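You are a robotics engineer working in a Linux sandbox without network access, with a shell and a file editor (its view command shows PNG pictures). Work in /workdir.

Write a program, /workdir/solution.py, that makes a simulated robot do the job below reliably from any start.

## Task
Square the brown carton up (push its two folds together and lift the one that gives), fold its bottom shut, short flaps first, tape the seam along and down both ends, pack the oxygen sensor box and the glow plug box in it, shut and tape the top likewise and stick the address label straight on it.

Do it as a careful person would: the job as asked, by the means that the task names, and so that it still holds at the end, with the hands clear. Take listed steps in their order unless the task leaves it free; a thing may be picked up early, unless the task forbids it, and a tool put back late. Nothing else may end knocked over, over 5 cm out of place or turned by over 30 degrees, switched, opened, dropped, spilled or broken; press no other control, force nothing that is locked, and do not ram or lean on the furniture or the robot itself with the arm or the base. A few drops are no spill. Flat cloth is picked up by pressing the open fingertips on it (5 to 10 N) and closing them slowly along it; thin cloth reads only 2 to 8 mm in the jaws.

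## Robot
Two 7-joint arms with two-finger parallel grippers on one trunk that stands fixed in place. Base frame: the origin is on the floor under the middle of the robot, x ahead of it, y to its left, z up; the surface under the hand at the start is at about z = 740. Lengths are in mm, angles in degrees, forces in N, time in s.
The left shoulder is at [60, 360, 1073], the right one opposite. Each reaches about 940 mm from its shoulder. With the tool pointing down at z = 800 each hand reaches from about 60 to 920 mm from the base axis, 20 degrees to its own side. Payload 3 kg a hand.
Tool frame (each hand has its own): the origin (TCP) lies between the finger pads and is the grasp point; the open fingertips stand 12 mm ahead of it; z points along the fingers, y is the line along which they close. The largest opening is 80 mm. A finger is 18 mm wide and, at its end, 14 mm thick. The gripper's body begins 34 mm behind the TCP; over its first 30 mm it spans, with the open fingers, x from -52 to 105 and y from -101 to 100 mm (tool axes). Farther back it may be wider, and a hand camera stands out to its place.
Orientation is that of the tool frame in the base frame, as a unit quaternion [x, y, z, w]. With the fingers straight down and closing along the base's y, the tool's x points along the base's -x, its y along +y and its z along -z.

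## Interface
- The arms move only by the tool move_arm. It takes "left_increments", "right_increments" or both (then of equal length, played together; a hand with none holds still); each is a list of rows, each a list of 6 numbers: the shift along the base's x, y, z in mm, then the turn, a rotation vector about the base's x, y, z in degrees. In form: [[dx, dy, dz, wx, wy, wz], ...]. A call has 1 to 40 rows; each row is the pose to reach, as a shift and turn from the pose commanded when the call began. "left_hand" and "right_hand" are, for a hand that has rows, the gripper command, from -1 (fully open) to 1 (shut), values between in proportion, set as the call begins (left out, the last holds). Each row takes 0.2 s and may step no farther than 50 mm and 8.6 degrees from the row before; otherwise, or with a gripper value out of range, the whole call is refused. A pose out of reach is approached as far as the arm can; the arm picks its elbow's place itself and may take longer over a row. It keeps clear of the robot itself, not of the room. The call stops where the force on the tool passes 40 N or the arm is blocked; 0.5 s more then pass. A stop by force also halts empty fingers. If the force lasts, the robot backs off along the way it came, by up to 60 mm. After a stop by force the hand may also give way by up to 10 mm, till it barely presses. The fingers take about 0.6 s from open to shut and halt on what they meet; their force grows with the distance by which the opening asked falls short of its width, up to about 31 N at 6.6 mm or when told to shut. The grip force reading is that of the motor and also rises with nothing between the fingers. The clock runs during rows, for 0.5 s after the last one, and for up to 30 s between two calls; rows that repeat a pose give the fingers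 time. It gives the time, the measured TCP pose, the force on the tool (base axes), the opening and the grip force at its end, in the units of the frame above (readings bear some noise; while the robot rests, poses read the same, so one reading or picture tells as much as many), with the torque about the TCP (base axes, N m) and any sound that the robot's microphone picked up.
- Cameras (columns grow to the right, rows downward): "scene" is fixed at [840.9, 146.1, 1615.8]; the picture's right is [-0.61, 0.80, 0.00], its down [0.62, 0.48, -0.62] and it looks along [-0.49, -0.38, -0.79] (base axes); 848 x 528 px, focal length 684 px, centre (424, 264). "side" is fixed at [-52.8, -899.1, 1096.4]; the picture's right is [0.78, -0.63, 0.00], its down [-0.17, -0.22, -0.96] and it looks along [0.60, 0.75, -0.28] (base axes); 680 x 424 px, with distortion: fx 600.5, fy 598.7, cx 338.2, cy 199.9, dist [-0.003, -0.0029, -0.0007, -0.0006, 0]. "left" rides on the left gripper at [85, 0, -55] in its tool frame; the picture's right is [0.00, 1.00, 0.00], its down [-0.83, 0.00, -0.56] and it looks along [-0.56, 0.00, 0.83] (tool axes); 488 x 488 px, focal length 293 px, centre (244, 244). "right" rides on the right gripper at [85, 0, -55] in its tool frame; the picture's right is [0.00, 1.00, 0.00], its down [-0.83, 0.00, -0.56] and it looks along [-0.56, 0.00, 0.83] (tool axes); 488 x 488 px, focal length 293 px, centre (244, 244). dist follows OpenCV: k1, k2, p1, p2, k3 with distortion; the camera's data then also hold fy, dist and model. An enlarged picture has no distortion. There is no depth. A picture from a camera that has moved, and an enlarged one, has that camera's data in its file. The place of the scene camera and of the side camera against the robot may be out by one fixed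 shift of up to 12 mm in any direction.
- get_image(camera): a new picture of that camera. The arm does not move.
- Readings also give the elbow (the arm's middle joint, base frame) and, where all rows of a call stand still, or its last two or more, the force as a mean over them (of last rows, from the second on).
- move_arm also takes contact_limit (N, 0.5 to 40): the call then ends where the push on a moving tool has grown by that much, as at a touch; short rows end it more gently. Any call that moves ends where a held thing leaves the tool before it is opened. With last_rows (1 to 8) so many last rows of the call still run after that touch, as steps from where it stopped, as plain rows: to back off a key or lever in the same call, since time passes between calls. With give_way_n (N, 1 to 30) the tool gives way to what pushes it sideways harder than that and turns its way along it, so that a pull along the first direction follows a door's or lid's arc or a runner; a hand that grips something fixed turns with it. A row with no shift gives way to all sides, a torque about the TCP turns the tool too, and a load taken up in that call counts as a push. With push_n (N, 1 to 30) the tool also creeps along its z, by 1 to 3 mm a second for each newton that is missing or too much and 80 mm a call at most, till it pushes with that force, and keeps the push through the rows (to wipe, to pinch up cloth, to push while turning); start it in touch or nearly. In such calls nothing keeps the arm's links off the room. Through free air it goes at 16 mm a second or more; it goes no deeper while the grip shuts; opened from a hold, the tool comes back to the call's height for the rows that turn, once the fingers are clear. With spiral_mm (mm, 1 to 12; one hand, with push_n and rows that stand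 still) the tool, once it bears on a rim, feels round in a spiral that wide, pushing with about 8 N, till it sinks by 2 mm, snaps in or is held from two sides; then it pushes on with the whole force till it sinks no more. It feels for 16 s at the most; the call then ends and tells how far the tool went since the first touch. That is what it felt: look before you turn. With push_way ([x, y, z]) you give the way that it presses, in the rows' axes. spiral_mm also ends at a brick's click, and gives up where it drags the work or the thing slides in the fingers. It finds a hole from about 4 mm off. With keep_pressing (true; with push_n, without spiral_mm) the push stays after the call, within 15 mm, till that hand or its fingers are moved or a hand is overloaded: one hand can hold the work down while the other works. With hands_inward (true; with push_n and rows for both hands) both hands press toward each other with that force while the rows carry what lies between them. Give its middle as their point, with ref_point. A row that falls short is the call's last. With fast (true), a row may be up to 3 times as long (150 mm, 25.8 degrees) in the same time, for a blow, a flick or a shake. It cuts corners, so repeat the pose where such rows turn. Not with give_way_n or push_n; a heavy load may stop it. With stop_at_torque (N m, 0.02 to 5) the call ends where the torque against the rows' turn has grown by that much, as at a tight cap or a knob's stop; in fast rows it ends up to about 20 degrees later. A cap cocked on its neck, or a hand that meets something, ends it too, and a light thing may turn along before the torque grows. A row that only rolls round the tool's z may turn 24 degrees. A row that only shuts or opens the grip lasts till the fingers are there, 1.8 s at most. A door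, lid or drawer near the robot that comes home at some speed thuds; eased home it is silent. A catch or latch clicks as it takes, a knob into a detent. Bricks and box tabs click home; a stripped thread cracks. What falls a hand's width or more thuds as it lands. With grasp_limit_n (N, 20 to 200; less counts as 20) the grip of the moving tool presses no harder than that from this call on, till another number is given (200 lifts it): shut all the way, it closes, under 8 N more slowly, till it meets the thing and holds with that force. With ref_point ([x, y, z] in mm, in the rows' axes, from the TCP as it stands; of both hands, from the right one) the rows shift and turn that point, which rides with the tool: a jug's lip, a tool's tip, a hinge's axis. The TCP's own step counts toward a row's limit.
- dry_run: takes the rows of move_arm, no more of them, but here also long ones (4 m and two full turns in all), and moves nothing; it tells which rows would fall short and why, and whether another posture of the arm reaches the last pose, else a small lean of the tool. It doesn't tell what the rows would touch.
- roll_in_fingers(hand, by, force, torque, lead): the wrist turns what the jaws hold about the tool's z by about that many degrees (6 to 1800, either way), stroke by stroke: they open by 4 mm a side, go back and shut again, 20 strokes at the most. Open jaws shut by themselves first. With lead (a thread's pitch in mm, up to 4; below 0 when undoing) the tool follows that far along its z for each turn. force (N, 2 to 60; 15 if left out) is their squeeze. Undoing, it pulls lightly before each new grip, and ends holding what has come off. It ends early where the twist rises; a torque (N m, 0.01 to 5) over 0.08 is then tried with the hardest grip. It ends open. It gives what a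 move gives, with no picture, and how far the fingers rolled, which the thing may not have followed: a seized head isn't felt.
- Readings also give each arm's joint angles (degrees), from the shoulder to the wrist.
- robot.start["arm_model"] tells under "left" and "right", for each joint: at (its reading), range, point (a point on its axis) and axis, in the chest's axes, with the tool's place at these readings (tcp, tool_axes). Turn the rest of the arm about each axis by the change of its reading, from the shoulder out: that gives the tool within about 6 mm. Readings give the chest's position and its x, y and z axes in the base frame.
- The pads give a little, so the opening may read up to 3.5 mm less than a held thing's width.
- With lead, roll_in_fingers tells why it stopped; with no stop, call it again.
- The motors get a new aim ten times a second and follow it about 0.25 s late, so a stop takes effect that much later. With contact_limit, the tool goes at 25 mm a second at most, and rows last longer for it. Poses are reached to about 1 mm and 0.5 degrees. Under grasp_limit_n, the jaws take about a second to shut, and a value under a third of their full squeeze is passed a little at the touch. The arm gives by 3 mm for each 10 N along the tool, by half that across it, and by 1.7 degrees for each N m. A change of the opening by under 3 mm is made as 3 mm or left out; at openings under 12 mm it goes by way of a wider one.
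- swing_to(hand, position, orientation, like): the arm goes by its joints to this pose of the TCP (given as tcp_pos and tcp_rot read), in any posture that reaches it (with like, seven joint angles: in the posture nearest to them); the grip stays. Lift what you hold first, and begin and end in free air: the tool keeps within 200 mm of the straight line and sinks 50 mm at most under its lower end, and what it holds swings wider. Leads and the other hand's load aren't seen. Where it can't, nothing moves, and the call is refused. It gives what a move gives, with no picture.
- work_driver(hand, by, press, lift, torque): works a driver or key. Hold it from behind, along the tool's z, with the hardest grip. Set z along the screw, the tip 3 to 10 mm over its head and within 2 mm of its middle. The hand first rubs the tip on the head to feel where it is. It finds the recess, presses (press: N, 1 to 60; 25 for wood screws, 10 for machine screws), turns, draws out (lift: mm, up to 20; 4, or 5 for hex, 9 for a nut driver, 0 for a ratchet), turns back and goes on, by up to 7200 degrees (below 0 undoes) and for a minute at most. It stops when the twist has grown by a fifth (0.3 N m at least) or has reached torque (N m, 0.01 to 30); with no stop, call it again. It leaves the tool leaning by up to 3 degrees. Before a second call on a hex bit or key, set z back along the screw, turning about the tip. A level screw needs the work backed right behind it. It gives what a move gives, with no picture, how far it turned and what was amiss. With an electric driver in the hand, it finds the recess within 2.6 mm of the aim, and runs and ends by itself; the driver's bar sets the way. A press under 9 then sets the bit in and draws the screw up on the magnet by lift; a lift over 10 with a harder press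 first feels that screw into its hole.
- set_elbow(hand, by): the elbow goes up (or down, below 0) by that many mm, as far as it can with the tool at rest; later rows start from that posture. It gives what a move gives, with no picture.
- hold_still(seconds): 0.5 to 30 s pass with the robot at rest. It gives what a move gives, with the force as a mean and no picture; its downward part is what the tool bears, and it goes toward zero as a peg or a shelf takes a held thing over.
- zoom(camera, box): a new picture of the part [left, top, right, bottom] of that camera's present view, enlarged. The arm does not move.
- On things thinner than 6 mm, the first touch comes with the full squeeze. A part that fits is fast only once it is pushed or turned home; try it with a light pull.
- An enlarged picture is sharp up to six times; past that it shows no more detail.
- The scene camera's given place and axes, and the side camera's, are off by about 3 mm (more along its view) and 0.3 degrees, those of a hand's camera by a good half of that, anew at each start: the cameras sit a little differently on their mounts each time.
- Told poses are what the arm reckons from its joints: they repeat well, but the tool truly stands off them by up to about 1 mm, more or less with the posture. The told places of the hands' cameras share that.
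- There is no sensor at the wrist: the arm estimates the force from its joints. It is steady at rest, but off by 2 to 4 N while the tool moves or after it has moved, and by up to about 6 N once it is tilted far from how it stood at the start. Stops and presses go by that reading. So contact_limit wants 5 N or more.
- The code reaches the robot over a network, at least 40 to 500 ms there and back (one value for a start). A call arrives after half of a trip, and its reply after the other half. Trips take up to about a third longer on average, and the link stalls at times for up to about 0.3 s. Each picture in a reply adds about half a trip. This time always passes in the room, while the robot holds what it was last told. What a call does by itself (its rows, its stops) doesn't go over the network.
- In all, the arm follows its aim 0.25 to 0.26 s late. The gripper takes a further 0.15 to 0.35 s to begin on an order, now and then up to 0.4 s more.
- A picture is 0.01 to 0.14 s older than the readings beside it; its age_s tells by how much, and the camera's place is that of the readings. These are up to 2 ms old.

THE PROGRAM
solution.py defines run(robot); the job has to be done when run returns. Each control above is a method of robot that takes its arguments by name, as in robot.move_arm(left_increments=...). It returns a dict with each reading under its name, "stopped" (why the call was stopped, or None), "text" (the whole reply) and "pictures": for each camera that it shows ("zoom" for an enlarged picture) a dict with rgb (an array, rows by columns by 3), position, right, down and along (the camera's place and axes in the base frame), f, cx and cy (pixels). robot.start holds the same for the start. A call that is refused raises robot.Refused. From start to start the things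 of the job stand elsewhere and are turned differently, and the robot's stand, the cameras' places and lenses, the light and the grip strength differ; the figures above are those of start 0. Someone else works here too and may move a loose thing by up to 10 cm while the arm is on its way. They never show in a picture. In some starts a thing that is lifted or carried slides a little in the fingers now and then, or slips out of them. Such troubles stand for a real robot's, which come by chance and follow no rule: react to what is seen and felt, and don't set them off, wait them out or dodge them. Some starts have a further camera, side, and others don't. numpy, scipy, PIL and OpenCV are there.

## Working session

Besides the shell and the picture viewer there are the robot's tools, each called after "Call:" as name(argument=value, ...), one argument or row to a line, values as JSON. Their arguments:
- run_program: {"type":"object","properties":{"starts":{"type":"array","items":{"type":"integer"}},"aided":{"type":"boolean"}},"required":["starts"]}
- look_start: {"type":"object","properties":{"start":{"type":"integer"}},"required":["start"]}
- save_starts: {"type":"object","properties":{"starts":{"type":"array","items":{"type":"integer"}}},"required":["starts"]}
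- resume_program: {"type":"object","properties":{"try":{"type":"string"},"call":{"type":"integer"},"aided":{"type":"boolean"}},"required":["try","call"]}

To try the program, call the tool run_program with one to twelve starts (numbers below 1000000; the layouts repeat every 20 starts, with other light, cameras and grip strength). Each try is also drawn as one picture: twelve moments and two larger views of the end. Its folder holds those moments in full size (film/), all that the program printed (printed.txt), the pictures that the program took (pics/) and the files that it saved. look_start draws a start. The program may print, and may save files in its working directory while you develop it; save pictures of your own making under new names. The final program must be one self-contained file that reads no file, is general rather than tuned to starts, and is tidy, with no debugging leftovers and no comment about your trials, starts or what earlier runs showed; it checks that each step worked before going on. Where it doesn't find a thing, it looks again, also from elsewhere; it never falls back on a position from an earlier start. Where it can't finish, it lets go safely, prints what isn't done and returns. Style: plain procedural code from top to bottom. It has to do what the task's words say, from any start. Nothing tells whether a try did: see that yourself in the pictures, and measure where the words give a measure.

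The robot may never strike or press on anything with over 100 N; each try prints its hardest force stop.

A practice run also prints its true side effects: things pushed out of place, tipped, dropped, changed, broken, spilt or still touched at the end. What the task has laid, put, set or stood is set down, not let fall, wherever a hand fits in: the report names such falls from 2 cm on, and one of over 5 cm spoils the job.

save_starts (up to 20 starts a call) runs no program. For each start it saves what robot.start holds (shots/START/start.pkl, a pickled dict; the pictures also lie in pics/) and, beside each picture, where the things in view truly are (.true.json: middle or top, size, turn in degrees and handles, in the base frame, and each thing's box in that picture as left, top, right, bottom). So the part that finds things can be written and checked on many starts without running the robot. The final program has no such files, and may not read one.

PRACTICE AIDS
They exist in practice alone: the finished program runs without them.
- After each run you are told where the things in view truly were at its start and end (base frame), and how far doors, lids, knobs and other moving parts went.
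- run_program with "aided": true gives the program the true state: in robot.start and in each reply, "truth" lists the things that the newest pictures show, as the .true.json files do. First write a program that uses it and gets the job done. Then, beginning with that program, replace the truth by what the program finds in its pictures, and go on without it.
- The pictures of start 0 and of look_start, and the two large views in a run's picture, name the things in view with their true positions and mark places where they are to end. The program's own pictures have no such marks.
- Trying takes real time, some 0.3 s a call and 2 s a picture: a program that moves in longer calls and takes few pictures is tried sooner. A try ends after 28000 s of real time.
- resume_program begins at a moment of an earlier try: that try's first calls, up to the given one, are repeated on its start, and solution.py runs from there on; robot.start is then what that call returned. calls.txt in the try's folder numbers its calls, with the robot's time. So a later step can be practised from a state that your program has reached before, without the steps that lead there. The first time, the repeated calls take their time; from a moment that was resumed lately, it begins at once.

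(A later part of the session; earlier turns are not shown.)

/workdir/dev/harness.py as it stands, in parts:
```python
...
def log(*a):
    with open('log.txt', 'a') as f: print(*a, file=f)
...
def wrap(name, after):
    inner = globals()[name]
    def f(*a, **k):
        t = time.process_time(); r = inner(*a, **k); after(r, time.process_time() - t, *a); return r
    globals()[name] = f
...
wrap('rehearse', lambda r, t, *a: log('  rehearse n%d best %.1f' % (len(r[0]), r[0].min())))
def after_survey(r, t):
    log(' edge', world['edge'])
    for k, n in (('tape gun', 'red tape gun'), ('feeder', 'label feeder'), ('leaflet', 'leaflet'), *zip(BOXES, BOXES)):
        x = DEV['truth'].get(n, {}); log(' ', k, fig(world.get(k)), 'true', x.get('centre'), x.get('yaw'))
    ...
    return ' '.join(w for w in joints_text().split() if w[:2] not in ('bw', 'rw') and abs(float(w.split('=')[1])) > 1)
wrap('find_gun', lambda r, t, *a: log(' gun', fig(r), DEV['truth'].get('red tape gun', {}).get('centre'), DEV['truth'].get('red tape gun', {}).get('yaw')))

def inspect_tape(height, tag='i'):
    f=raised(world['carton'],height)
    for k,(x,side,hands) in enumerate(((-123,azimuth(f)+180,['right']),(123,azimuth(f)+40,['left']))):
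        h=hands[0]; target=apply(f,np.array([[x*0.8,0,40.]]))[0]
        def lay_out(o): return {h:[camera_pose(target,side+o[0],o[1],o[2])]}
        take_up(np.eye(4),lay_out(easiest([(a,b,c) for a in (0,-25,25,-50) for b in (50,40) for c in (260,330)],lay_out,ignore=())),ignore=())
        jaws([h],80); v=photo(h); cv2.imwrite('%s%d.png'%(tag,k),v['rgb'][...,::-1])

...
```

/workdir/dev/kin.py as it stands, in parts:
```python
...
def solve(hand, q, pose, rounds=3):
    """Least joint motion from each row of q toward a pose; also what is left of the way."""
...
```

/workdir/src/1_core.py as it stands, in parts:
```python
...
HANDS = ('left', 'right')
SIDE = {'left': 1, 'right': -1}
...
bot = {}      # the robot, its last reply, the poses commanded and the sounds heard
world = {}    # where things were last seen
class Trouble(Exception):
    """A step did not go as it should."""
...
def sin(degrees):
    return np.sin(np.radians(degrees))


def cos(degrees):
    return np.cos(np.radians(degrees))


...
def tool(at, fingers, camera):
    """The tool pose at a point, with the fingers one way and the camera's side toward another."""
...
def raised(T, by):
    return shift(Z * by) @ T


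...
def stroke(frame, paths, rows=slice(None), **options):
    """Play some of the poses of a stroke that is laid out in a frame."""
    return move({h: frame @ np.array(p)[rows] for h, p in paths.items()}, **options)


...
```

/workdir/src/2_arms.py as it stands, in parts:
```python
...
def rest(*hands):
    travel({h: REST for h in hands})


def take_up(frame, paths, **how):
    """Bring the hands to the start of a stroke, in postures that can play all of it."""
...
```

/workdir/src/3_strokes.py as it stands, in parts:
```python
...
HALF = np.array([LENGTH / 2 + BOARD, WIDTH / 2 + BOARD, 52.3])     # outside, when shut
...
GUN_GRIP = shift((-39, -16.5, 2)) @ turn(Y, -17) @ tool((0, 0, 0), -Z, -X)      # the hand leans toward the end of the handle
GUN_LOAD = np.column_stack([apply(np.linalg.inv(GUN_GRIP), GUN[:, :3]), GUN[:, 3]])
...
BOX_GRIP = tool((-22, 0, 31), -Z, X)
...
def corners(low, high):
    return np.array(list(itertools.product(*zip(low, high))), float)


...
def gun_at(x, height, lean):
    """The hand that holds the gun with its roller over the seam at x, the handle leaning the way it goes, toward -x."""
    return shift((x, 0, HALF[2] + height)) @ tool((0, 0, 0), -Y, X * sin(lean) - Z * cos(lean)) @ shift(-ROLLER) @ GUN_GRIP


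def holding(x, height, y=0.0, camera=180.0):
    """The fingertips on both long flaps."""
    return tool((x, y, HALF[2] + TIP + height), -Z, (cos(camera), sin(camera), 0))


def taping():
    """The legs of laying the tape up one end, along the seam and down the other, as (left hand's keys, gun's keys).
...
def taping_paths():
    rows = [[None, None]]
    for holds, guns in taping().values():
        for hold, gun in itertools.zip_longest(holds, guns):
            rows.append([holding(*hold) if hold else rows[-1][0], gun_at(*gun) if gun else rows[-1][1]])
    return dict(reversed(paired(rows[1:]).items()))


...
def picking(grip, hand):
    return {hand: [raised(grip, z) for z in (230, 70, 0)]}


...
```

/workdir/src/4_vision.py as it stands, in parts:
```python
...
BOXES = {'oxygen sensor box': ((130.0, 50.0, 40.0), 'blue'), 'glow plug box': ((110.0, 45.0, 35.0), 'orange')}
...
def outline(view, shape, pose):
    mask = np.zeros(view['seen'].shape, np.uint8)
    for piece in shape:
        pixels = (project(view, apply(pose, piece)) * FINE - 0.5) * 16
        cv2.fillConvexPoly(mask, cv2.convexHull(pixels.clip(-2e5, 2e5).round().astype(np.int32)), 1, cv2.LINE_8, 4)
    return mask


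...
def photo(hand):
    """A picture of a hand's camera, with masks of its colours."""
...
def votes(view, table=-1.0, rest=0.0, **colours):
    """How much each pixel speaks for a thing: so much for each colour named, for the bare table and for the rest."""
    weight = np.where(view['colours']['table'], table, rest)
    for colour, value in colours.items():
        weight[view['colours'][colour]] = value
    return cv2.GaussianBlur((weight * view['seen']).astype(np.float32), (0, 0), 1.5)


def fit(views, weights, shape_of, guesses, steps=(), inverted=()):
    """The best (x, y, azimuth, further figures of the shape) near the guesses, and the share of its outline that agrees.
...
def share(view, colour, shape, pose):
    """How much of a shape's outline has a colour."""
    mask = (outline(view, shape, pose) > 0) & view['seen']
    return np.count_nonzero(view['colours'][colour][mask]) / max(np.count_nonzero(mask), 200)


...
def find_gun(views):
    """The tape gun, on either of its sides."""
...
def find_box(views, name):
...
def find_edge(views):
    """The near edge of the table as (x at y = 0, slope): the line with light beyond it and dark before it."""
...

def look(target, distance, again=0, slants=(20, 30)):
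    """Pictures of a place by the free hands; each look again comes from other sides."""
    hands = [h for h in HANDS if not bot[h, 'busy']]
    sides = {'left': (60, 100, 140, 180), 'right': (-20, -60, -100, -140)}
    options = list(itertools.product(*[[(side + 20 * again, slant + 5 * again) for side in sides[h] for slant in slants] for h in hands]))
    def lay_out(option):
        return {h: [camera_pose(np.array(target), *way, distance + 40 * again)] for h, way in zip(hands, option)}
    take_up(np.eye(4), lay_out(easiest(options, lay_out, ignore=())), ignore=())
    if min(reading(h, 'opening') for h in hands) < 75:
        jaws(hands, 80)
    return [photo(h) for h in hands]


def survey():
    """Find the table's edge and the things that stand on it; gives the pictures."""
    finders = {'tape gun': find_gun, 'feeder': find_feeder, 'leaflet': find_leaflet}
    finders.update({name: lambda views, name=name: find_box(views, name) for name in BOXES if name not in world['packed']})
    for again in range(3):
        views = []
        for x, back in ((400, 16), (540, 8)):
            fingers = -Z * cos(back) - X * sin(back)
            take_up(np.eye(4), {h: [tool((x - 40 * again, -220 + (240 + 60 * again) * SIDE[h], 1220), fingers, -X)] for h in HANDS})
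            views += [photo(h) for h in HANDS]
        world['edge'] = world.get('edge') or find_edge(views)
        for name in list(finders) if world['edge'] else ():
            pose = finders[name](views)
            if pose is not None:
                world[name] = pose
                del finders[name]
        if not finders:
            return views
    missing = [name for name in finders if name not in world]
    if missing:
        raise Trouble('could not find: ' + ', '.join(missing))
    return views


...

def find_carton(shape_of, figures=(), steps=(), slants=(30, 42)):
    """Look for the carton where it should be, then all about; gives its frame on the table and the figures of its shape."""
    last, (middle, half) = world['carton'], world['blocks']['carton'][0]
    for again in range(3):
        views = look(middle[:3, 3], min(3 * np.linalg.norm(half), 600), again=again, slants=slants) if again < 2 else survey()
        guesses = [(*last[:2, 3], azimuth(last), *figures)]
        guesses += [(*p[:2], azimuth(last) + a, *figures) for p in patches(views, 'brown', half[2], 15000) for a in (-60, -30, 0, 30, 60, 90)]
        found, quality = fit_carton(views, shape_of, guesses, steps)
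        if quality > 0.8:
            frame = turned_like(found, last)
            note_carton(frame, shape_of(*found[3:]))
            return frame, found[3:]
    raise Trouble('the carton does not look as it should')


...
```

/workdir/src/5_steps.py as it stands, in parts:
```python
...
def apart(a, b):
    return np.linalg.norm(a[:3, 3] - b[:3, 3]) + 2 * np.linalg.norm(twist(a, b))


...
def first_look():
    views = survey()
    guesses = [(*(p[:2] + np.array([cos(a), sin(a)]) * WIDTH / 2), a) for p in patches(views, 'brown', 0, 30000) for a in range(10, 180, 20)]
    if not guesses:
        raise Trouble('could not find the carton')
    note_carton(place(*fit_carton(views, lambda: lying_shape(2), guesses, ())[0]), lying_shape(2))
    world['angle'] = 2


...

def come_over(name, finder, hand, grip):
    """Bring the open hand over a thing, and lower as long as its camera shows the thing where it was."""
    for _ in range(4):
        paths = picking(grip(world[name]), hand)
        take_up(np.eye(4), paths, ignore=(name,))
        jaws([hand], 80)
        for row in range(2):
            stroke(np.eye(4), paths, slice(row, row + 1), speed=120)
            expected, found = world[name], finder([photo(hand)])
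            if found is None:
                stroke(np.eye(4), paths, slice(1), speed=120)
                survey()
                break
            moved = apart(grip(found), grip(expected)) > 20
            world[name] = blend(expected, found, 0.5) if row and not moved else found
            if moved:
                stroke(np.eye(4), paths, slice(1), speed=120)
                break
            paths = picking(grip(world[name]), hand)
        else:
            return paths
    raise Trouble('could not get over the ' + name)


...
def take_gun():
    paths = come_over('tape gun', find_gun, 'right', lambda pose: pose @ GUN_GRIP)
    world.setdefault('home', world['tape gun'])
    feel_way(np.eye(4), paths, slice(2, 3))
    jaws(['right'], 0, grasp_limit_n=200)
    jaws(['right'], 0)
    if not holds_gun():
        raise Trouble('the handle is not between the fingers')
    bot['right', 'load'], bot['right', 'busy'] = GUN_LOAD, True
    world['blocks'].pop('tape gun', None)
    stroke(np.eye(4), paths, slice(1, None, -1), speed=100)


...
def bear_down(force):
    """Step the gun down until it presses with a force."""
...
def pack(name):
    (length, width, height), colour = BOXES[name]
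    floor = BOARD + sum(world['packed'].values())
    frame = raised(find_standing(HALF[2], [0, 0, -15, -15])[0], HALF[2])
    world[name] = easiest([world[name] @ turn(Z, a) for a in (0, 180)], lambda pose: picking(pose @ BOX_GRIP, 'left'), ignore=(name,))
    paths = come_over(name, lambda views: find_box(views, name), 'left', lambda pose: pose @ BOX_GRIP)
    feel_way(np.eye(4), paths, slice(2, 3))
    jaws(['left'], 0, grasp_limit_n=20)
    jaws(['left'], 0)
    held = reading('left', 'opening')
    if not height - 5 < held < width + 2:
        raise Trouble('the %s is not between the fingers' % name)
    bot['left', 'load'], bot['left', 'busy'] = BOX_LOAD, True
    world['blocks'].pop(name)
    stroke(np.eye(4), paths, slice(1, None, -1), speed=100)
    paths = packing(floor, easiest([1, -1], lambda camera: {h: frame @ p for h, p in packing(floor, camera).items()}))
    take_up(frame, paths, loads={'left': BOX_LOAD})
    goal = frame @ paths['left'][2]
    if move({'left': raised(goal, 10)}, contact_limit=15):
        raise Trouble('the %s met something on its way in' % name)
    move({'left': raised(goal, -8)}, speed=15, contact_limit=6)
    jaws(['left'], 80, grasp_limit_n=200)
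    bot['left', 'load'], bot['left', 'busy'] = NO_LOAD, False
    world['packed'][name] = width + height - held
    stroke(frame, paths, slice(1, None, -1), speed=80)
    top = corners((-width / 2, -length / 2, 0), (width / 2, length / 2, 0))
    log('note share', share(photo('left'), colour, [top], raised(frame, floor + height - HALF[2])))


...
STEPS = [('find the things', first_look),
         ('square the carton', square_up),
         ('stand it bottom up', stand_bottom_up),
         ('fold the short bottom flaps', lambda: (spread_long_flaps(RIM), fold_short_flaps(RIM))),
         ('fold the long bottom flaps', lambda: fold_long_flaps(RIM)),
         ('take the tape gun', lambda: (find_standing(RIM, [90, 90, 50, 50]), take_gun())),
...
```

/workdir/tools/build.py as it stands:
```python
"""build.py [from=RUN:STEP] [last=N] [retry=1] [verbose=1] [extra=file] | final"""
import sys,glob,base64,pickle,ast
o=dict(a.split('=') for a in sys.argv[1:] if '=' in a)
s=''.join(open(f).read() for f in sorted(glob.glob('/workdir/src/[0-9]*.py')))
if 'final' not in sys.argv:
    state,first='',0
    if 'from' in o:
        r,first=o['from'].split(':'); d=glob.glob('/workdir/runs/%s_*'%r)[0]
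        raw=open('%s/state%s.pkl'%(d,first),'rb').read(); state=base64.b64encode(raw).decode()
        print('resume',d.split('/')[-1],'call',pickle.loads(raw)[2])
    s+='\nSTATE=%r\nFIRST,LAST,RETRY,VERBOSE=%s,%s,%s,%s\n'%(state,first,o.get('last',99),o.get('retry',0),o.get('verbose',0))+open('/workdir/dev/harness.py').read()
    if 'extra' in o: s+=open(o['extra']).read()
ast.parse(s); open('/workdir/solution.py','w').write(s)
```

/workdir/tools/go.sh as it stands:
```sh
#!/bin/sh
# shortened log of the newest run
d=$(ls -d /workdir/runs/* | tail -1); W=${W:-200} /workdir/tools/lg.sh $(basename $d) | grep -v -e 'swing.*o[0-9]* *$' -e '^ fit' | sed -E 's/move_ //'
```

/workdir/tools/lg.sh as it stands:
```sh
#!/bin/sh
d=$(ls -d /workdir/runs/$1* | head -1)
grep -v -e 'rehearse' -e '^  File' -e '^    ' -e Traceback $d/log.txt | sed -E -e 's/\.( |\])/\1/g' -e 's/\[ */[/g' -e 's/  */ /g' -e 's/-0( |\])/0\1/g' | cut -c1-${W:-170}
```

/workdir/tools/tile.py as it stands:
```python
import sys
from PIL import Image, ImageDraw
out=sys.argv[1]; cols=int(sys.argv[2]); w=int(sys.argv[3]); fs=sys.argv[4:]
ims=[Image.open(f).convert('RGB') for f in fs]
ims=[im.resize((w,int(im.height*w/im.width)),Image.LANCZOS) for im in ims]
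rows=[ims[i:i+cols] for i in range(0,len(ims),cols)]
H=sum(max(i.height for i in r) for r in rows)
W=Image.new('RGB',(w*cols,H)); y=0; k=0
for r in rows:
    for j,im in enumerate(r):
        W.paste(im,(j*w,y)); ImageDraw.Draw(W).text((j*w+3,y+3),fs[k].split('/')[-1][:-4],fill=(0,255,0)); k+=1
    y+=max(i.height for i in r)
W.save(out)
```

View /workdir/out/t.png

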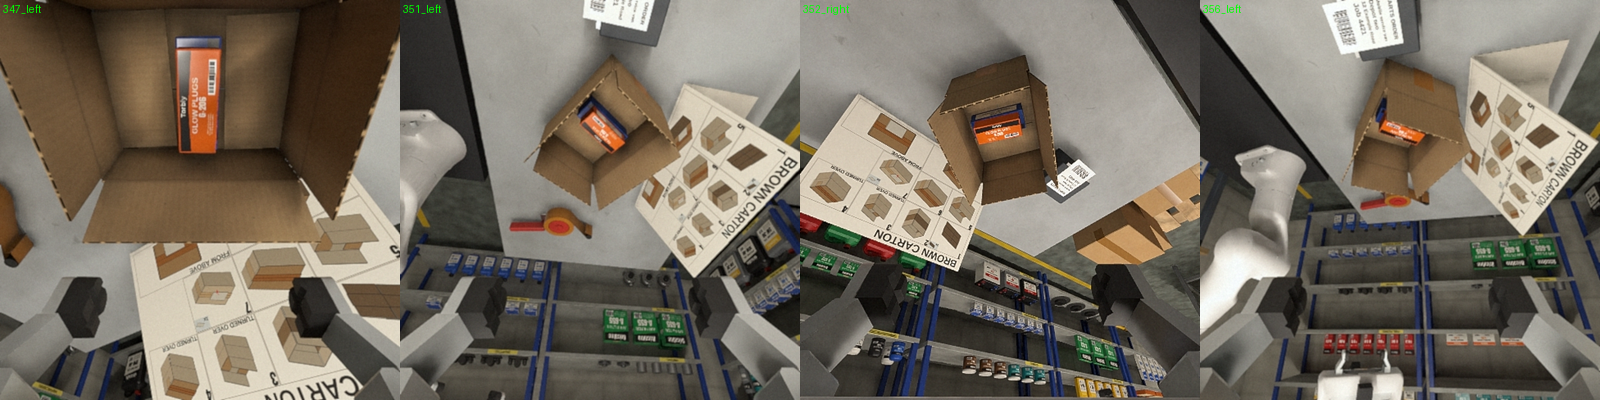

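```bash
cd /workdir && python3 - <<'E'
p='/workdir/src/4_vision.py'; s=open(p).read()
a=s.index('def survey'); b=s.index('def find_carton(')
s=s[:a]+'''FINDERS = {'tape gun': find_gun, 'feeder': find_feeder, 'leaflet': find_leaflet,
           **{name: lambda views, name=name: find_box(views, name) for name in BOXES}}


def survey(*names):
    """Look over the whole table for its edge and for these things; gives the pictures."""
    missing = list(names)
    for again in range(3):
        views = []
        for x, back in ((400, 16), (540, 8)):
            fingers = -Z * cos(back) - X * sin(back)
            take_up(np.eye(4), {h: [tool((x - 40 * again, -220 + (240 + 60 * again) * SIDE[h], 1220), fingers, -X)] for h in free_hands()})
            views += [photo(h) for h in free_hands()]
        world['edge'] = world.get('edge') or find_edge(views)
        for name in list(missing) if world['edge'] else ():
            pose = FINDERS[name](views)
            if pose is not None:
                world[name] = pose
                missing.remove(name)
        if not missing:
            return views
    raise Trouble('could not find: ' + ', '.join(missing))


def fit_carton(views, shape_of, guesses, steps):
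    weights = []
    for view in views:
        mask = ((view['colours']['brown'] | view['colours']['orange']) & view['seen']).astype(np.uint8)
        if world['packed']:
            cv2.drawContours(mask, cv2.findContours(mask, cv2.RETR_EXTERNAL, cv2.CHAIN_APPROX_SIMPLE)[0], -1, 1, -1)
        view['colours']['carton'] = mask > 0
        weights.append(votes(view, rest=-0.5, carton=1))
        for name in ('tape gun', 'feeder', *BOXES):
            for T, half in world['blocks'].get(name, ()):
                weights[-1][outline(view, [corners(-half, half)], T) > 0] *= 0.3
    return fit(views, weights, shape_of, guesses, steps)


'''+s[b:]
s=s.replace("    hands = [h for h in HANDS if not bot[h, 'busy']]\n","    hands = free_hands()\n")
s=s.replace("def look(target","def free_hands():\n    return [h for h in HANDS if not bot[h, 'busy']]\n\n\ndef look(target")
open(p,'w').write(s)
p='/workdir/src/5_steps.py'; s=open(p).read()
s=s.replace("    views = survey()\n    guesses","    views = survey(*FINDERS)\n    guesses")
s=s.replace("def come_over(name, finder, hand, grip):","def come_over(name, hand, grip):")
s=s.replace("picking(grip(world[name]), hand)","picking(world[name] @ grip, hand)")
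s=s.replace("world[name], finder([photo(hand)])","world[name], FINDERS[name]([photo(hand)])")
s=s.replace("                survey()\n","                survey(name)\n")
s=s.replace("apart(grip(found), grip(expected))","apart(found @ grip, expected @ grip)")
s=s.replace("come_over('tape gun', find_gun, 'right', lambda pose: pose @ GUN_GRIP)","come_over('tape gun', 'right', GUN_GRIP)")
s=s.replace("come_over(name, lambda views: find_box(views, name), 'left', lambda pose: pose @ BOX_GRIP)","come_over(name, 'left', BOX_GRIP)")
s=s.replace("""    log('note share', share(photo('left'), colour, [top], raised(frame, floor + height - HALF[2])))
""","""    if share(photo('left'), colour, [top], raised(frame, floor + height - HALF[2])) < 0.3:
        raise Trouble('the %s is not where it was put' % name)
""")
open(p,'w').write(s)
p='/workdir/dev/harness.py'; s=open(p).read()
s=s.replace("def after_survey(r, t):","def after_survey(r, t, *a):")
s=s.replace("wrap('find_gun', lambda r, t, *a:","FINDERS['tape gun'] = lambda v: find_gun(v)\nwrap('find_gun', lambda r, t, *a:")
open(p,'w').write(s)
E
python3 tools/build.py from=090:13 last=18 verbose=1
```

```text
resume 090_start0 call 291
```

Call:
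resume_program(
  try="090_start0",
  call=291,
  aided=true,
)

```text
start 0: the program ran to its end; ended at 881 s after 89 calls; force stops 0; side effects: none; picture: runs/092_start0/film.png
truly, at the start (base frame, mm): brown carton middle [370.0, -215.0, 742.0], turned -90.0 degrees; oxygen sensor box middle [353.0, -21.0, 760.0], turned 133.0 degrees; brown carton inside top [325.0, -215.0, 828.0], turned -90.0 degrees; glow plug box middle [326.0, 179.0, 757.0], turned -155.0 degrees; address label middle [485.0, 40.0, 815.0], turned -90.0 degrees; brown carton back top flap middle [464.0, -385.0, 752.0], turned to 0.0 degrees (shut 90.0, open 0.0); brown carton right top flap middle [460.0, -420.0, 745.0], turned to -0.0 degrees (shut 90.0, open 0.0); label feeder middle [511.0, 40.0, 777.0], turned -90.0 degrees; brown carton back wall middle [370.0, -385.0, 752.0], turned to 178.0 degrees (shut 90.0, open 0.0); brown carton right wall middle [370.0, -420.0, 745.0], turned to 2.0 degrees (shut 90.0, open 0.0); red tape gun middle [384.0, -636.0, 769.0], turned 10.0 degrees; leaflet middle [769.0, -300.0, 873.0], turned -90.0 degrees; brown carton front top flap middle [464.0, -215.0, 742.0], turned to 0.0 degrees (shut 90.0, open 0.0); brown carton back bottom flap middle [276.0, -385.0, 752.0], turned to 0.0 degrees (shut 90.0, open 0.0); brown carton right bottom flap middle [280.0, -420.0, 745.0], turned to -0.0 degrees (shut 90.0, open 0.0); brown carton left top flap middle [460.0, -180.0, 749.0], turned to 0.0 degrees (shut 90.0, open 0.0)
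truly, at the end (base frame, mm): brown carton middle [461.0, -132.0, 792.0], turned 26.0 degrees; glow plug box middle [504.0, -214.0, 801.0], turned 115.0 degrees; address label middle [485.0, 40.0, 815.0], turned -90.0 degrees; brown carton front top flap middle [481.0, -171.0, 843.0], turned to 90.3 degrees (shut 90.0, open 0.0); brown carton right top flap middle [574.0, -175.0, 839.0], turned to 90.3 degrees (shut 90.0, open 0.0); brown carton back top flap middle [525.0, -246.0, 843.0], turned to 90.3 degrees (shut 90.0, open 0.0); brown carton right wall middle [612.0, -154.0, 792.0], turned to 87.8 degrees (shut 90.0, open 0.0); brown carton left top flap middle [432.0, -242.0, 838.0], turned to 91.1 degrees (shut 90.0, open 0.0); brown carton front bottom flap middle [481.0, -171.0, 742.0], turned to 90.0 degrees (shut 90.0, open 0.0); brown carton back wall middle [544.0, -285.0, 792.0], turned to 92.2 degrees (shut 90.0, open 0.0); red tape gun middle [384.0, -635.0, 769.0], turned 11.0 degrees; label feeder middle [511.0, 40.0, 777.0], turned -90.0 degrees; brown carton back bottom flap middle [525.0, -246.0, 742.0], turned to 90.0 degrees (shut 90.0, open 0.0); brown carton left wall middle [394.0, -262.0, 792.0], turned to 87.8 degrees (shut 90.0, open 0.0); brown carton left bottom flap middle [432.0, -242.0, 745.0], turned to 89.7 degrees (shut 90.0, open 0.0); leaflet middle [770.0, -300.0, 873.0], turned -90.0 degrees
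truly, parts that move: brown carton back top flap turns from 90 (shut) to 0 (open) degrees: 0 at the start, -14.4 to 90.3 on the way, 90.3 at the end; brown carton right top flap turns from 90 (shut) to 0 (open) degrees: -0 at the start, -0 to 170.2 on the way, 90.3 at the end; brown carton back wall turns from 90 (shut) to 0 (open) degrees: 178 at the start, 92.2 to 178 on the way, 92.2 at the end; brown carton right wall turns from 90 (shut) to 0 (open) degrees: 2 at the start, 2 to 87.8 on the way, 87.8 at the end; brown carton front top flap turns from 90 (shut) to 0 (open) degrees: 0 at the start, -13.9 to 90.3 on the way, 90.3 at the end; brown carton back bottom flap turns from 90 (shut) to 0 (open) degrees: 0 at the start, 0 to 90.2 on the way, 90 at the end; brown carton right bottom flap turns from 90 (shut) to 0 (open) degrees: -0 at the start, -0 to 89.9 on the way, 89.8 at the end; brown carton left top flap turns from 90 (shut) to 0 (open) degrees: 0 at the start, 0 to 172 on the way, 91.1 at the end
DONE to 17 call 380
```

```bash
cd /workdir; W=140 tools/go.sh | sed -E 's/(bbf|fbf|lbf|rbf|lw)=[0-9-]+ ?//g' | tail -75
```

```text
 place [500 -205 28] 11s
 #310 swing L[478 -93 1035] F[-1 2 0] o80 R[348 -335 1298] F[-1 1 0] o79.7 
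 #311 swing L[478 -92 1035] F[-1 2 -1] o80 R[522 -324 1035] F[-1 1 0] o79.7 
 #312 L[477 -92 1036] F[0 2 -1] o80 R[522 -324 1035] F[-2 1 0] o79.7 
 #313 L[477 -92 961] F[0 1 0] o80 R[522 -325 962] F[-1 1 -2] o79.7 
 #314 L[477 -92 916] F[-1 0 1] o80 R[522 -325 916] F[-2 0 1] o79.7 
 #315 L[477 -92 916] F[-1 2 0] o3 R[522 -325 917] F[-2 -2 2] o3.4 | [428 -159 792] 54.0 t90 ltf=91 r
 #316 L[532 -90 925] F[-5 -3 -4] o4 R[466 -321 925] F[2 3 -2] o3.4 | [458 -129 802] 26.0 t90 ftf=-2 ltf=91 
 #317 L[533 -90 916] F[-4 -1 -2] o3 R[467 -320 917] F[1 3 2] o3.4 | [459 -129 792] 26.0 t90 ltf=91 r
 #318 L[533 -90 916] F[-1 2 -1] o80 R[467 -320 917] F[-1 1 1] o79.9 | [459 -129 792] 27.0 t90 btf=-8 ftf=-8 ltf=9
 #319 L[534 -88 1035] F[0 1 -1] o80 R[465 -322 1036] F[-2 1 -2] o79.9 
 #320 swing L[466 -16 1296] F[-1 1 -2] o80 R[466 -322 1036] F[-1 1 -2] o79.9 
 #321 swing L[466 -16 1296] F[-2 0 -2] o80 R[350 -334 1296] F[-3 0 -1] o79.9 
 #322 L[466 -17 1296] F[-2 0 -1] o80 R[351 -334 1296] F[-2 0 -2] o79.9 
 carton [502.1 -208.9 26.7] [101.7 124.3 -9.8 -5.9 -1.9] true front [459.0, -129.0, 792.0] yaw 27.0 tilt 90 mid [500.5 -205 792 ] btf
 #325 swing L[467 -83 1040] F[-2 2 0] o80 R[351 -334 1296] F[-2 0 -2] o79.9 
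 #326 swing L[467 -83 1040] F[-1 0 0] o80 R[537 -335 1039] F[-3 0 -1] o79.9 
 #327 L[467 -82 1038] F[-1 -1 -1] o80 R[538 -336 1039] F[-3 1 -1] o79.9 
 #328 L[467 -83 954] F[-1 1 0] o80 R[538 -335 955] F[-1 0 1] o79.9 
 #329 L[501 -150 882] F[-4 5 4] o80 R[504 -268 883] F[1 -3 5] o79.7 | [461 -132 792] 26.0 t90 btf=57 ftf=58 ltf=9
 #330 L[505 -158 859] F[-5 6 6] o80 R[501 -260 859] F[-1 -5 6] o79.9 | [461 -132 792] 26.0 t90 btf=90 ftf=90 ltf=
 #332 L[492 -133 901] F[0 -1 -1] o80 R[513 -285 902] F[-2 0 -2] o79.9 | [460 -132 792] 26.0 t90 btf=52 ftf=52 ltf
 #333 L[484 -117 1038] F[-1 2 -3] o80 R[520 -301 1038] F[-2 2 -2] o79.9 
STEP 15 take the tape gun call 333 t 775.4
 #334 swing L[473 -48 1226] F[0 2 -1] o80 R[520 -301 1038] F[-2 2 -1] o79.9 
 #335 swing L[474 -49 1225] F[0 2 0] o80 R[583 -350 1226] F[-1 1 -2] o79.9 
 #336 L[474 -48 1225] F[-1 2 -1] o80 R[584 -350 1226] F[-1 0 0] o79.9 
 carton [503.2 -211.1 26.5] [96.2 98 51.5 55.6 -2.2] true front [460.0, -132.0, 792.0] yaw 26.0 tilt 90 mid [501.5 -208.5 792 ] btf=5
 #339 swing L[475 -49 1226] F[-2 1 -2] o80 R[349 -658 1001] F[-2 1 0] o79.9 
 #340 L[475 -49 1226] F[-2 1 -2] o80 R[351 -658 1002] F[-2 0 1] o79.9 
 #341 L[475 -49 1226] F[-2 1 -2] o80 R[351 -658 1002] F[-2 0 1] o79.9 
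 #342 L[475 -49 1226] F[-2 0 -2] o80 R[351 -658 1002] F[-2 0 1] o79.9 
 gun [383.8 -634.3 12 ] [383.0, -635.0, 769.0] 11.0
 #344 L[475 -49 1226] F[-2 0 -1] o80 R[350 -658 841] F[-2 0 1] o79.9 
 gun [381.6 -635.4 11.4] [383.0, -635.0, 769.0] 11.0
 #346 L[475 -49 1226] F[-1 1 -1] o80 R[349 -658 771] F[-2 1 0] o79.9 
 #347 L[475 -49 1226] F[-1 1 -1] o80 R[349 -658 771] F[-1 1 0] o22.1 
 #348 L[475 -49 1226] F[-1 1 -1] o80 R[349 -658 771] F[-3 2 0] o22.1 
 #349 L[475 -49 1226] F[-1 3 -1] o80 R[349 -658 1002] F[-2 1 -5] o22.1 [-0.5 0.1 -0.2] 
STEP 16 tape the top call 349 t 799.9
 #350 swing L[475 -49 1226] F[-1 2 1] o80 R[483 -513 1205] F[0 0 -5] o22.1 [-0.1 0.2 -0.1] 
 #351 swing L[475 -49 1226] F[-1 0 0] o80 R[678 -126 1095] F[-4 1 -8] o22.1 [0.4 0.3 -0.5] 
 #352 swing L[422 -252 966] F[1 1 0] o80 R[678 -126 1095] F[-4 2 -8] o22.1 [0.3 0.4 -0.5] gap34 
 #353 L[423 -250 967] F[1 1 -1] o80 R[678 -126 1095] F[-4 2 -9] o22.1 [0.3 0.4 -0.4] gap32 
 #354 L[423 -251 884] F[-1 1 5] o80 R[677 -126 1095] F[-4 2 -9] o22.1 [0.3 0.4 -0.5] | [460 -132 792] 26.0 t90 btf=58 ft
 #355 L[424 -251 856] F[-1 2 8] o13 R[677 -126 1095] F[-4 2 -9] o22.1 [0.3 0.4 -0.5] | [460 -131 792] 26.0 t90 btf=90 ft
 #356 L[424 -251 856] F[-1 2 8] o13 R[667 -132 963] F[-4 0 -7] o22.1 [0.3 0.3 -0.7] 
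 #357 L[423 -252 856] F[0 2 9] o13 R[639 -146 1043] F[-3 3 -8] o22.1 ['heard: rip, snap, rip, rip'] [0.2 0.4 -0.4] | [460 -132 792] 26
 #358 L[423 -252 856] F[0 2 9] o13 R[639 -145 1042] F[-3 2 -8] o22.1 [0.3 0.4 -0.4] 
 #359 L[423 -252 856] F[-1 3 9] o13 R[639 -145 1040] F[-2 2 -8] o22.1 [0.2 0.5 -0.4] 
 #360 L[423 -252 856] F[0 3 9] o13 R[639 -146 1037] F[-3 1 -8] o22.1 [0.3 0.4 -0.3] 
 #361 L[423 -252 856] F[0 2 8] o13 R[639 -145 1036] F[-3 0 -6] o22.1 ['heard: rip'] [0.3 0.5 -0.3] 
 #362 L[423 -252 856] F[0 2 9] o13 R[639 -145 1036] F[-2 2 0] o22.1 [0.1 0.6 -0.4] 
note slip [-1.4 0 0.4]
 #363 L[423 -252 856] F[0 2 8] o13 R[593 -168 1027] F[-1 3 0] o22.1 ['heard: rip, rip'] [0.2 0.8 -0.2] 
 #364 L[325 -54 946] F[0 2 -2] o13 R[593 -169 1027] F[0 1 0] o22.1 [0.1 0.8 -0.3] 
 #365 L[324 -54 947] F[1 2 -1] o13 R[414 -257 1032] F[-2 3 -3] o22.1 ['heard: rip, rip, rip, rip'] [0.2 0.1 -0.3] 
 #366 L[544 -135 877] F[0 3 -1] o13 R[414 -257 1032] F[-2 2 0] o22.1 [0.4 0.1 -0.4] gap20 
 #367 L[544 -134 857] F[-3 3 11] o14 R[414 -257 1032] F[-2 2 -2] o22.1 [0.3 0.1 -0.4] gap23 
 #368 L[545 -135 857] F[-2 3 11] o14 R[277 -326 992] F[-2 2 -8] o22.1 ['heard: rip, rip'] [0.2 0.6 -0.3] 
 #369 L[546 -134 856] F[2 4 10] o13 R[270 -330 906] F[-10 0 -6] o22.3 ['heard: rip, rip, snap, rip'] [-0.2 1 -0.7] | [462 -132 792] 26
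 #370 L[546 -134 856] F[2 4 11] o13 R[303 -313 941] F[-6 -4 -5] o22.3 ['heard: snap'] [0.1 0.8 -0.4] 
 #371 L[535 -117 967] F[0 1 -1] o13 R[302 -314 1087] F[-3 0 -8] o22.3 [0.2 0.6 -0.5] | [461 -132 792] 26.0 t90 btf=90 ft
STEP 17 put the gun back call 371 t 864.9
note direct room 0
 #372 swing L[535 -117 967] F[-1 1 -2] o13 R[483 -514 1205] F[-4 0 -5] o22.1 [-0.2 -0.1 0 ] 
 #373 swing L[535 -117 967] F[0 1 -1] o13 R[349 -659 1001] F[-1 1 -5] o22.1 [-0.3 0.1 -0.2] 
 #374 L[535 -117 967] F[0 1 -1] o13 R[349 -659 1001] F[-1 1 -5] o22.1 [-0.3 0.2 -0.2] 
 #375 L[535 -117 967] F[0 1 -1] o13 R[349 -660 841] F[-2 2 -3] o22.1 [-0.4 0.2 -0.2] 
 #376 L[535 -117 967] F[-1 1 0] o13 R[350 -659 783] F[-2 0 -3] o22.1 [-0.2 0.2 -0.2] 
 #377 L[535 -117 967] F[0 2 -1] o13 R[350 -659 771] F[-3 0 -4] o22.1 ["stopped in row 6 (right hand): the force on the tool changed by
 #378 L[535 -117 967] F[0 2 -1] o13 R[350 -659 771] F[-1 0 0] o79.9 [0 -0.1 -0.2] 
 #379 L[535 -117 967] F[1 1 -2] o13 R[349 -659 1001] F[-2 1 -2] o79.9 
 gun [385.1 -634.3 11.8] [384.0, -635.0, 769.0] 11.0
DONE to 17 call 380
```

```bash
cd /workdir && W=150 tools/lg.sh 086 | grep -e heard -e slip; cat > dev/x.py <<'E'
def chk():
    rest('left')
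    inspect_tape(HALF[2])
STEPS[18:]=[('x',chk)]
E
python3 tools/build.py from=092:18 extra=dev/x.py
```

```text
 #154 move_ L[439 -246 940] F[0 1 10] o13 R[661 -153 1127] F[0 0 -7] o22.1 ['heard: rip, rip'] [0.4 0.4 -0.2] 
 #159 move_ L[439 -246 940] F[0 1 9] o13 R[661 -153 1120] F[-1 0 -1] o22.1 ['heard: rip'] [0.3 0.5 -0.3] 
note slip [-2.4 0 0.7]
 #161 move_ L[439 -246 940] F[0 2 10] o13 R[614 -173 1111] F[-1 1 1] o22.1 ['heard: rip, rip'] [0.5 0.9 -0.2] 
 #163 move_ L[353 -42 1031] F[0 1 -1] o14 R[431 -252 1116] F[-1 1 -3] o22.1 ['heard: rip, rip, rip, rip'] [0.6 0.1 -0.2] 
 #166 move_ L[567 -137 940] F[-1 2 11] o14 R[288 -312 1074] F[-1 2 -7] o22.1 ['heard: rip, rip, rip'] [0.2 0.6 -0.4] 
 #167 move_ L[569 -136 940] F[2 2 9] o13 R[282 -315 991] F[-5 0 -6] o22.1 ['heard: rip, rip'] [-0.1 1 -0.2] 
 #168 move_ L[569 -136 940] F[2 1 8] o13 R[318 -300 1024] F[-4 1 -8] o22.1 ['heard: snap'] [0.2 0.6 -0.4] 
resume 092_start0 call 380
```

Call:
resume_program(
  try="092_start0",
  call=380,
  aided=true,
)

```text
start 0: the program ran to its end; ended at 896 s after 9 calls; force stops 0; side effects: none; picture: runs/093_start0/film.png
truly, at the start (base frame, mm): brown carton middle [370.0, -215.0, 742.0], turned -90.0 degrees; oxygen sensor box middle [353.0, -21.0, 760.0], turned 133.0 degrees; brown carton inside top [325.0, -215.0, 828.0], turned -90.0 degrees; glow plug box middle [326.0, 179.0, 757.0], turned -155.0 degrees; address label middle [485.0, 40.0, 815.0], turned -90.0 degrees; brown carton back top flap middle [464.0, -385.0, 752.0], turned to 0.0 degrees (shut 90.0, open 0.0); brown carton right top flap middle [460.0, -420.0, 745.0], turned to -0.0 degrees (shut 90.0, open 0.0); label feeder middle [511.0, 40.0, 777.0], turned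 -90.0 degrees; brown carton back wall middle [370.0, -385.0, 752.0], turned to 178.0 degrees (shut 90.0, open 0.0); brown carton right wall middle [370.0, -420.0, 745.0], turned to 2.0 degrees (shut 90.0, open 0.0); red tape gun middle [384.0, -636.0, 769.0], turned 10.0 degrees; leaflet middle [769.0, -300.0, 873.0], turned -90.0 degrees; brown carton front top flap middle [464.0, -215.0, 742.0], turned to 0.0 degrees (shut 90.0, open 0.0); brown carton back bottom flap middle [276.0, -385.0, 752.0], turned to 0.0 degrees (shut 90.0, open 0.0); brown carton right bottom flap middle [280.0, -420.0, 745.0], turned to -0.0 degrees (shut 90.0, open 0.0); brown carton left top flap middle [460.0, -180.0, 749.0], turned to 0.0 degrees (shut 90.0, open 0.0)
truly, at the end (base frame, mm): brown carton middle [461.0, -132.0, 792.0], turned 26.0 degrees; address label middle [485.0, 40.0, 815.0], turned -90.0 degrees; brown carton left top flap middle [431.0, -242.0, 838.0], turned to 91.1 degrees (shut 90.0, open 0.0); brown carton right top flap middle [573.0, -175.0, 839.0], turned to 90.3 degrees (shut 90.0, open 0.0); brown carton front top flap middle [480.0, -171.0, 843.0], turned to 90.3 degrees (shut 90.0, open 0.0); brown carton right wall middle [611.0, -154.0, 792.0], turned to 87.8 degrees (shut 90.0, open 0.0); brown carton left wall middle [393.0, -263.0, 792.0], turned to 87.8 degrees (shut 90.0, open 0.0); label feeder middle [511.0, 40.0, 777.0], turned -90.0 degrees; brown carton back top flap middle [524.0, -246.0, 843.0], turned to 90.3 degrees (shut 90.0, open 0.0); brown carton left bottom flap middle [431.0, -242.0, 745.0], turned to 89.7 degrees (shut 90.0, open 0.0); brown carton back wall middle [543.0, -285.0, 792.0], turned to 92.2 degrees (shut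 90.0, open 0.0); brown carton front bottom flap middle [480.0, -171.0, 742.0], turned to 90.0 degrees (shut 90.0, open 0.0); leaflet middle [770.0, -300.0, 873.0], turned -90.0 degrees; brown carton back bottom flap middle [524.0, -246.0, 742.0], turned to 90.0 degrees (shut 90.0, open 0.0)
truly, parts that move: brown carton back top flap turns from 90 (shut) to 0 (open) degrees: 0 at the start, -14.4 to 90.3 on the way, 90.3 at the end; brown carton right top flap turns from 90 (shut) to 0 (open) degrees: -0 at the start, -0 to 170.2 on the way, 90.3 at the end; brown carton back wall turns from 90 (shut) to 0 (open) degrees: 178 at the start, 92.2 to 178 on the way, 92.2 at the end; brown carton right wall turns from 90 (shut) to 0 (open) degrees: 2 at the start, 2 to 87.8 on the way, 87.8 at the end; brown carton front top flap turns from 90 (shut) to 0 (open) degrees: 0 at the start, -13.9 to 90.3 on the way, 90.3 at the end; brown carton back bottom flap turns from 90 (shut) to 0 (open) degrees: 0 at the start, 0 to 90.2 on the way, 90 at the end; brown carton right bottom flap turns from 90 (shut) to 0 (open) degrees: -0 at the start, -0 to 89.9 on the way, 89.7 at the end; brown carton left top flap turns from 90 (shut) to 0 (open) degrees: 0 at the start, 0 to 172 on the way, 91.1 at the end
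DONE to 18 call 389
```

```bash
cd /workdir && python3 tools/tile.py out/t.png 2 700 runs/093_start0/i0.png runs/093_start0/i1.png
```

```text
(no output)
```

View /workdir/out/t.png

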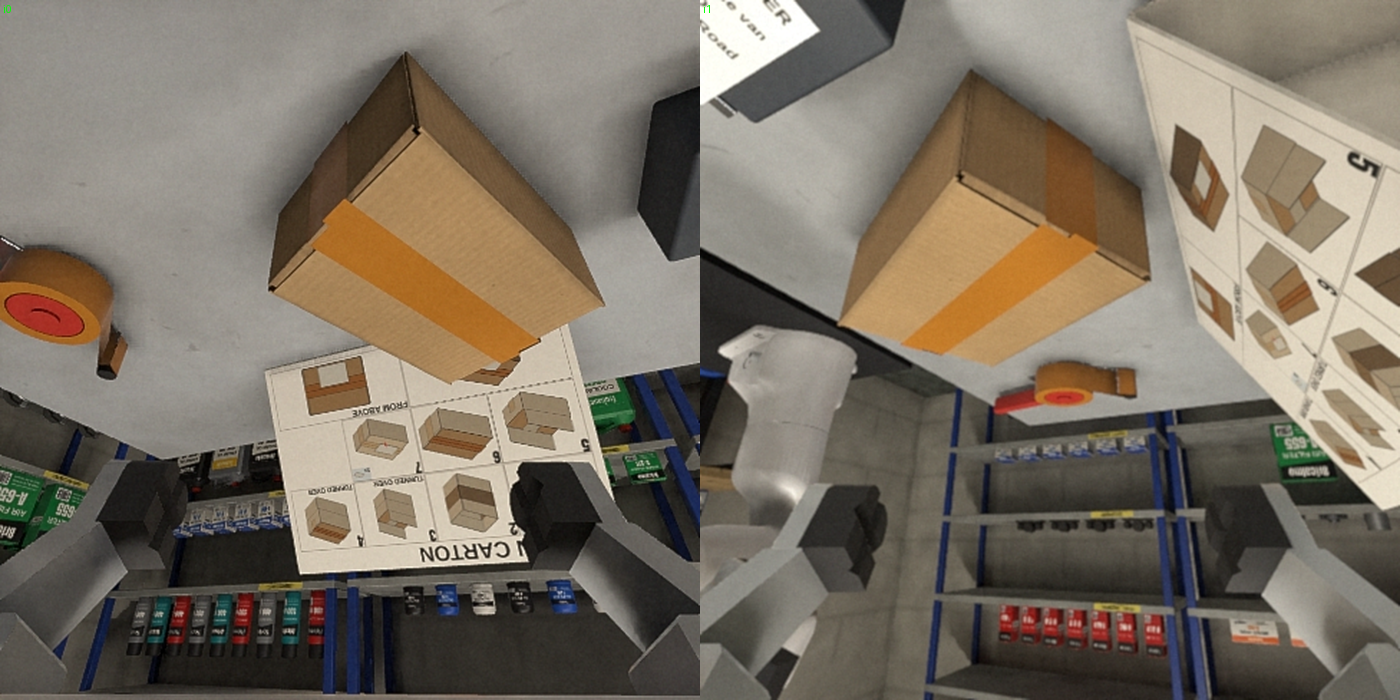

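```bash
cd /workdir && cat > dev/x.py <<'E'
def chk():
    height=HALF[2]
    frame, legs, slip = raised(world['carton'], height), taping(), np.eye(4)
    def play(name, speed, **options):
        holds, guns = legs[name]
        paths = {'left': [holding(*key) for key in holds], 'right': [gun_at(*key) @ slip for key in guns]}
        stroke(frame, {h: path for h, path in paths.items() if path}, speed=speed, **options)
    def keys(ks,speed=25):
        for k in ks:
            log('key',k); stroke(frame,{'right':[gun_at(*k)@slip]},speed=speed)
    take_up(frame, taping_paths(), loads={'right': GUN_LOAD})
    play('astride', 60, opening=80)
    play('hold', 30, opening=14)
    play('to wall', 80)
    keys([(125,-62,0),(125,-52,0),(125,-42,0),(125,-30,0),(125,-18,0),(125,-10,0),(125,-3,0),(127,9,0),(119,17,0),(117,17,0)])
    bear_down(7)
    slip = np.linalg.solve(frame @ gun_at(*legs['on top'][1][0]), bot['right'])
    play('first part', 30)
    play('make way', 120)
    play('second part', 30)
    play('come back', 100)
    play('hold again', 25)
    keys([(-122, 8.5, 30), (-132, 12, 44), (-140, 5, 58), (-139, -5, 58), (-127, -9, 58),(-127,-20,58),(-127,-32,58),(-127,-42,58),(-127,-52,58), (-127, -62, 58)])
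    play('cut', 30, swivel=12)
    play('leave', 80)
STEPS[16:]=[('x',chk)]
E
python3 tools/build.py from=092:16 extra=dev/x.py
```

```text
resume 092_start0 call 349
```

Call:
resume_program(
  try="092_start0",
  call=349,
  aided=true,
)

```text
start 0: the program ran to its end; ended at 875 s after 39 calls; force stops 0; side effects: order gun is still touched; picture: runs/094_start0/film.png
truly, at the start (base frame, mm): brown carton middle [370.0, -215.0, 742.0], turned -90.0 degrees; oxygen sensor box middle [353.0, -21.0, 760.0], turned 133.0 degrees; brown carton inside top [325.0, -215.0, 828.0], turned -90.0 degrees; glow plug box middle [326.0, 179.0, 757.0], turned -155.0 degrees; address label middle [485.0, 40.0, 815.0], turned -90.0 degrees; brown carton back top flap middle [464.0, -385.0, 752.0], turned to 0.0 degrees (shut 90.0, open 0.0); brown carton right top flap middle [460.0, -420.0, 745.0], turned to -0.0 degrees (shut 90.0, open 0.0); label feeder middle [511.0, 40.0, 777.0], turned -90.0 degrees; brown carton back wall middle [370.0, -385.0, 752.0], turned to 178.0 degrees (shut 90.0, open 0.0); brown carton right wall middle [370.0, -420.0, 745.0], turned to 2.0 degrees (shut 90.0, open 0.0); red tape gun middle [384.0, -636.0, 769.0], turned 10.0 degrees; leaflet middle [769.0, -300.0, 873.0], turned -90.0 degrees; brown carton front top flap middle [464.0, -215.0, 742.0], turned to 0.0 degrees (shut 90.0, open 0.0); brown carton back bottom flap middle [276.0, -385.0, 752.0], turned to 0.0 degrees (shut 90.0, open 0.0); brown carton right bottom flap middle [280.0, -420.0, 745.0], turned to -0.0 degrees (shut 90.0, open 0.0); brown carton left top flap middle [460.0, -180.0, 749.0], turned to 0.0 degrees (shut 90.0, open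 0.0)
truly, at the end (base frame, mm): brown carton middle [461.0, -131.0, 792.0], turned 26.0 degrees; oxygen sensor box middle [505.0, -213.0, 763.0], turned -64.0 degrees; glow plug box middle [504.0, -213.0, 801.0], turned 115.0 degrees; address label middle [485.0, 40.0, 815.0], turned -90.0 degrees; red tape gun middle [332.0, -298.0, 1063.0], turned 26.0 degrees; brown carton front top flap middle [481.0, -170.0, 843.0], turned to 90.3 degrees (shut 90.0, open 0.0); brown carton right top flap middle [574.0, -175.0, 839.0], turned to 90.3 degrees (shut 90.0, open 0.0); brown carton back top flap middle [525.0, -246.0, 843.0], turned to 90.2 degrees (shut 90.0, open 0.0); brown carton right wall middle [612.0, -154.0, 792.0], turned to 87.8 degrees (shut 90.0, open 0.0); brown carton left top flap middle [431.0, -241.0, 838.0], turned to 91.1 degrees (shut 90.0, open 0.0); brown carton right bottom flap middle [574.0, -175.0, 745.0], turned to 89.7 degrees (shut 90.0, open 0.0); brown carton front bottom flap middle [481.0, -170.0, 742.0], turned to 90.0 degrees (shut 90.0, open 0.0); brown carton back wall middle [544.0, -284.0, 792.0], turned to 92.2 degrees (shut 90.0, open 0.0); label feeder middle [511.0, 40.0, 777.0], turned -90.0 degrees; brown carton back bottom flap middle [525.0, -246.0, 742.0], turned to 90.0 degrees (shut 90.0, open 0.0); brown carton left wall middle [393.0, -262.0, 792.0], turned to 87.8 degrees (shut 90.0, open 0.0)
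truly, parts that move: brown carton back top flap turns from 90 (shut) to 0 (open) degrees: 0 at the start, -14.4 to 90.3 on the way, 90.2 at the end; brown carton right top flap turns from 90 (shut) to 0 (open) degrees: -0 at the start, -0 to 170.2 on the way, 90.3 at the end; brown carton back wall turns from 90 (shut) to 0 (open) degrees: 178 at the start, 92.2 to 178 on the way, 92.2 at the end; brown carton right wall turns from 90 (shut) to 0 (open) degrees: 2 at the start, 2 to 87.8 on the way, 87.8 at the end; brown carton front top flap turns from 90 (shut) to 0 (open) degrees: 0 at the start, -13.9 to 90.3 on the way, 90.3 at the end; brown carton back bottom flap turns from 90 (shut) to 0 (open) degrees: 0 at the start, 0 to 90.2 on the way, 90 at the end; brown carton right bottom flap turns from 90 (shut) to 0 (open) degrees: -0 at the start, -0 to 89.9 on the way, 89.7 at the end; brown carton left top flap turns from 90 (shut) to 0 (open) degrees: 0 at the start, 0 to 172 on the way, 91.1 at the end
DONE to 16 call 388
```

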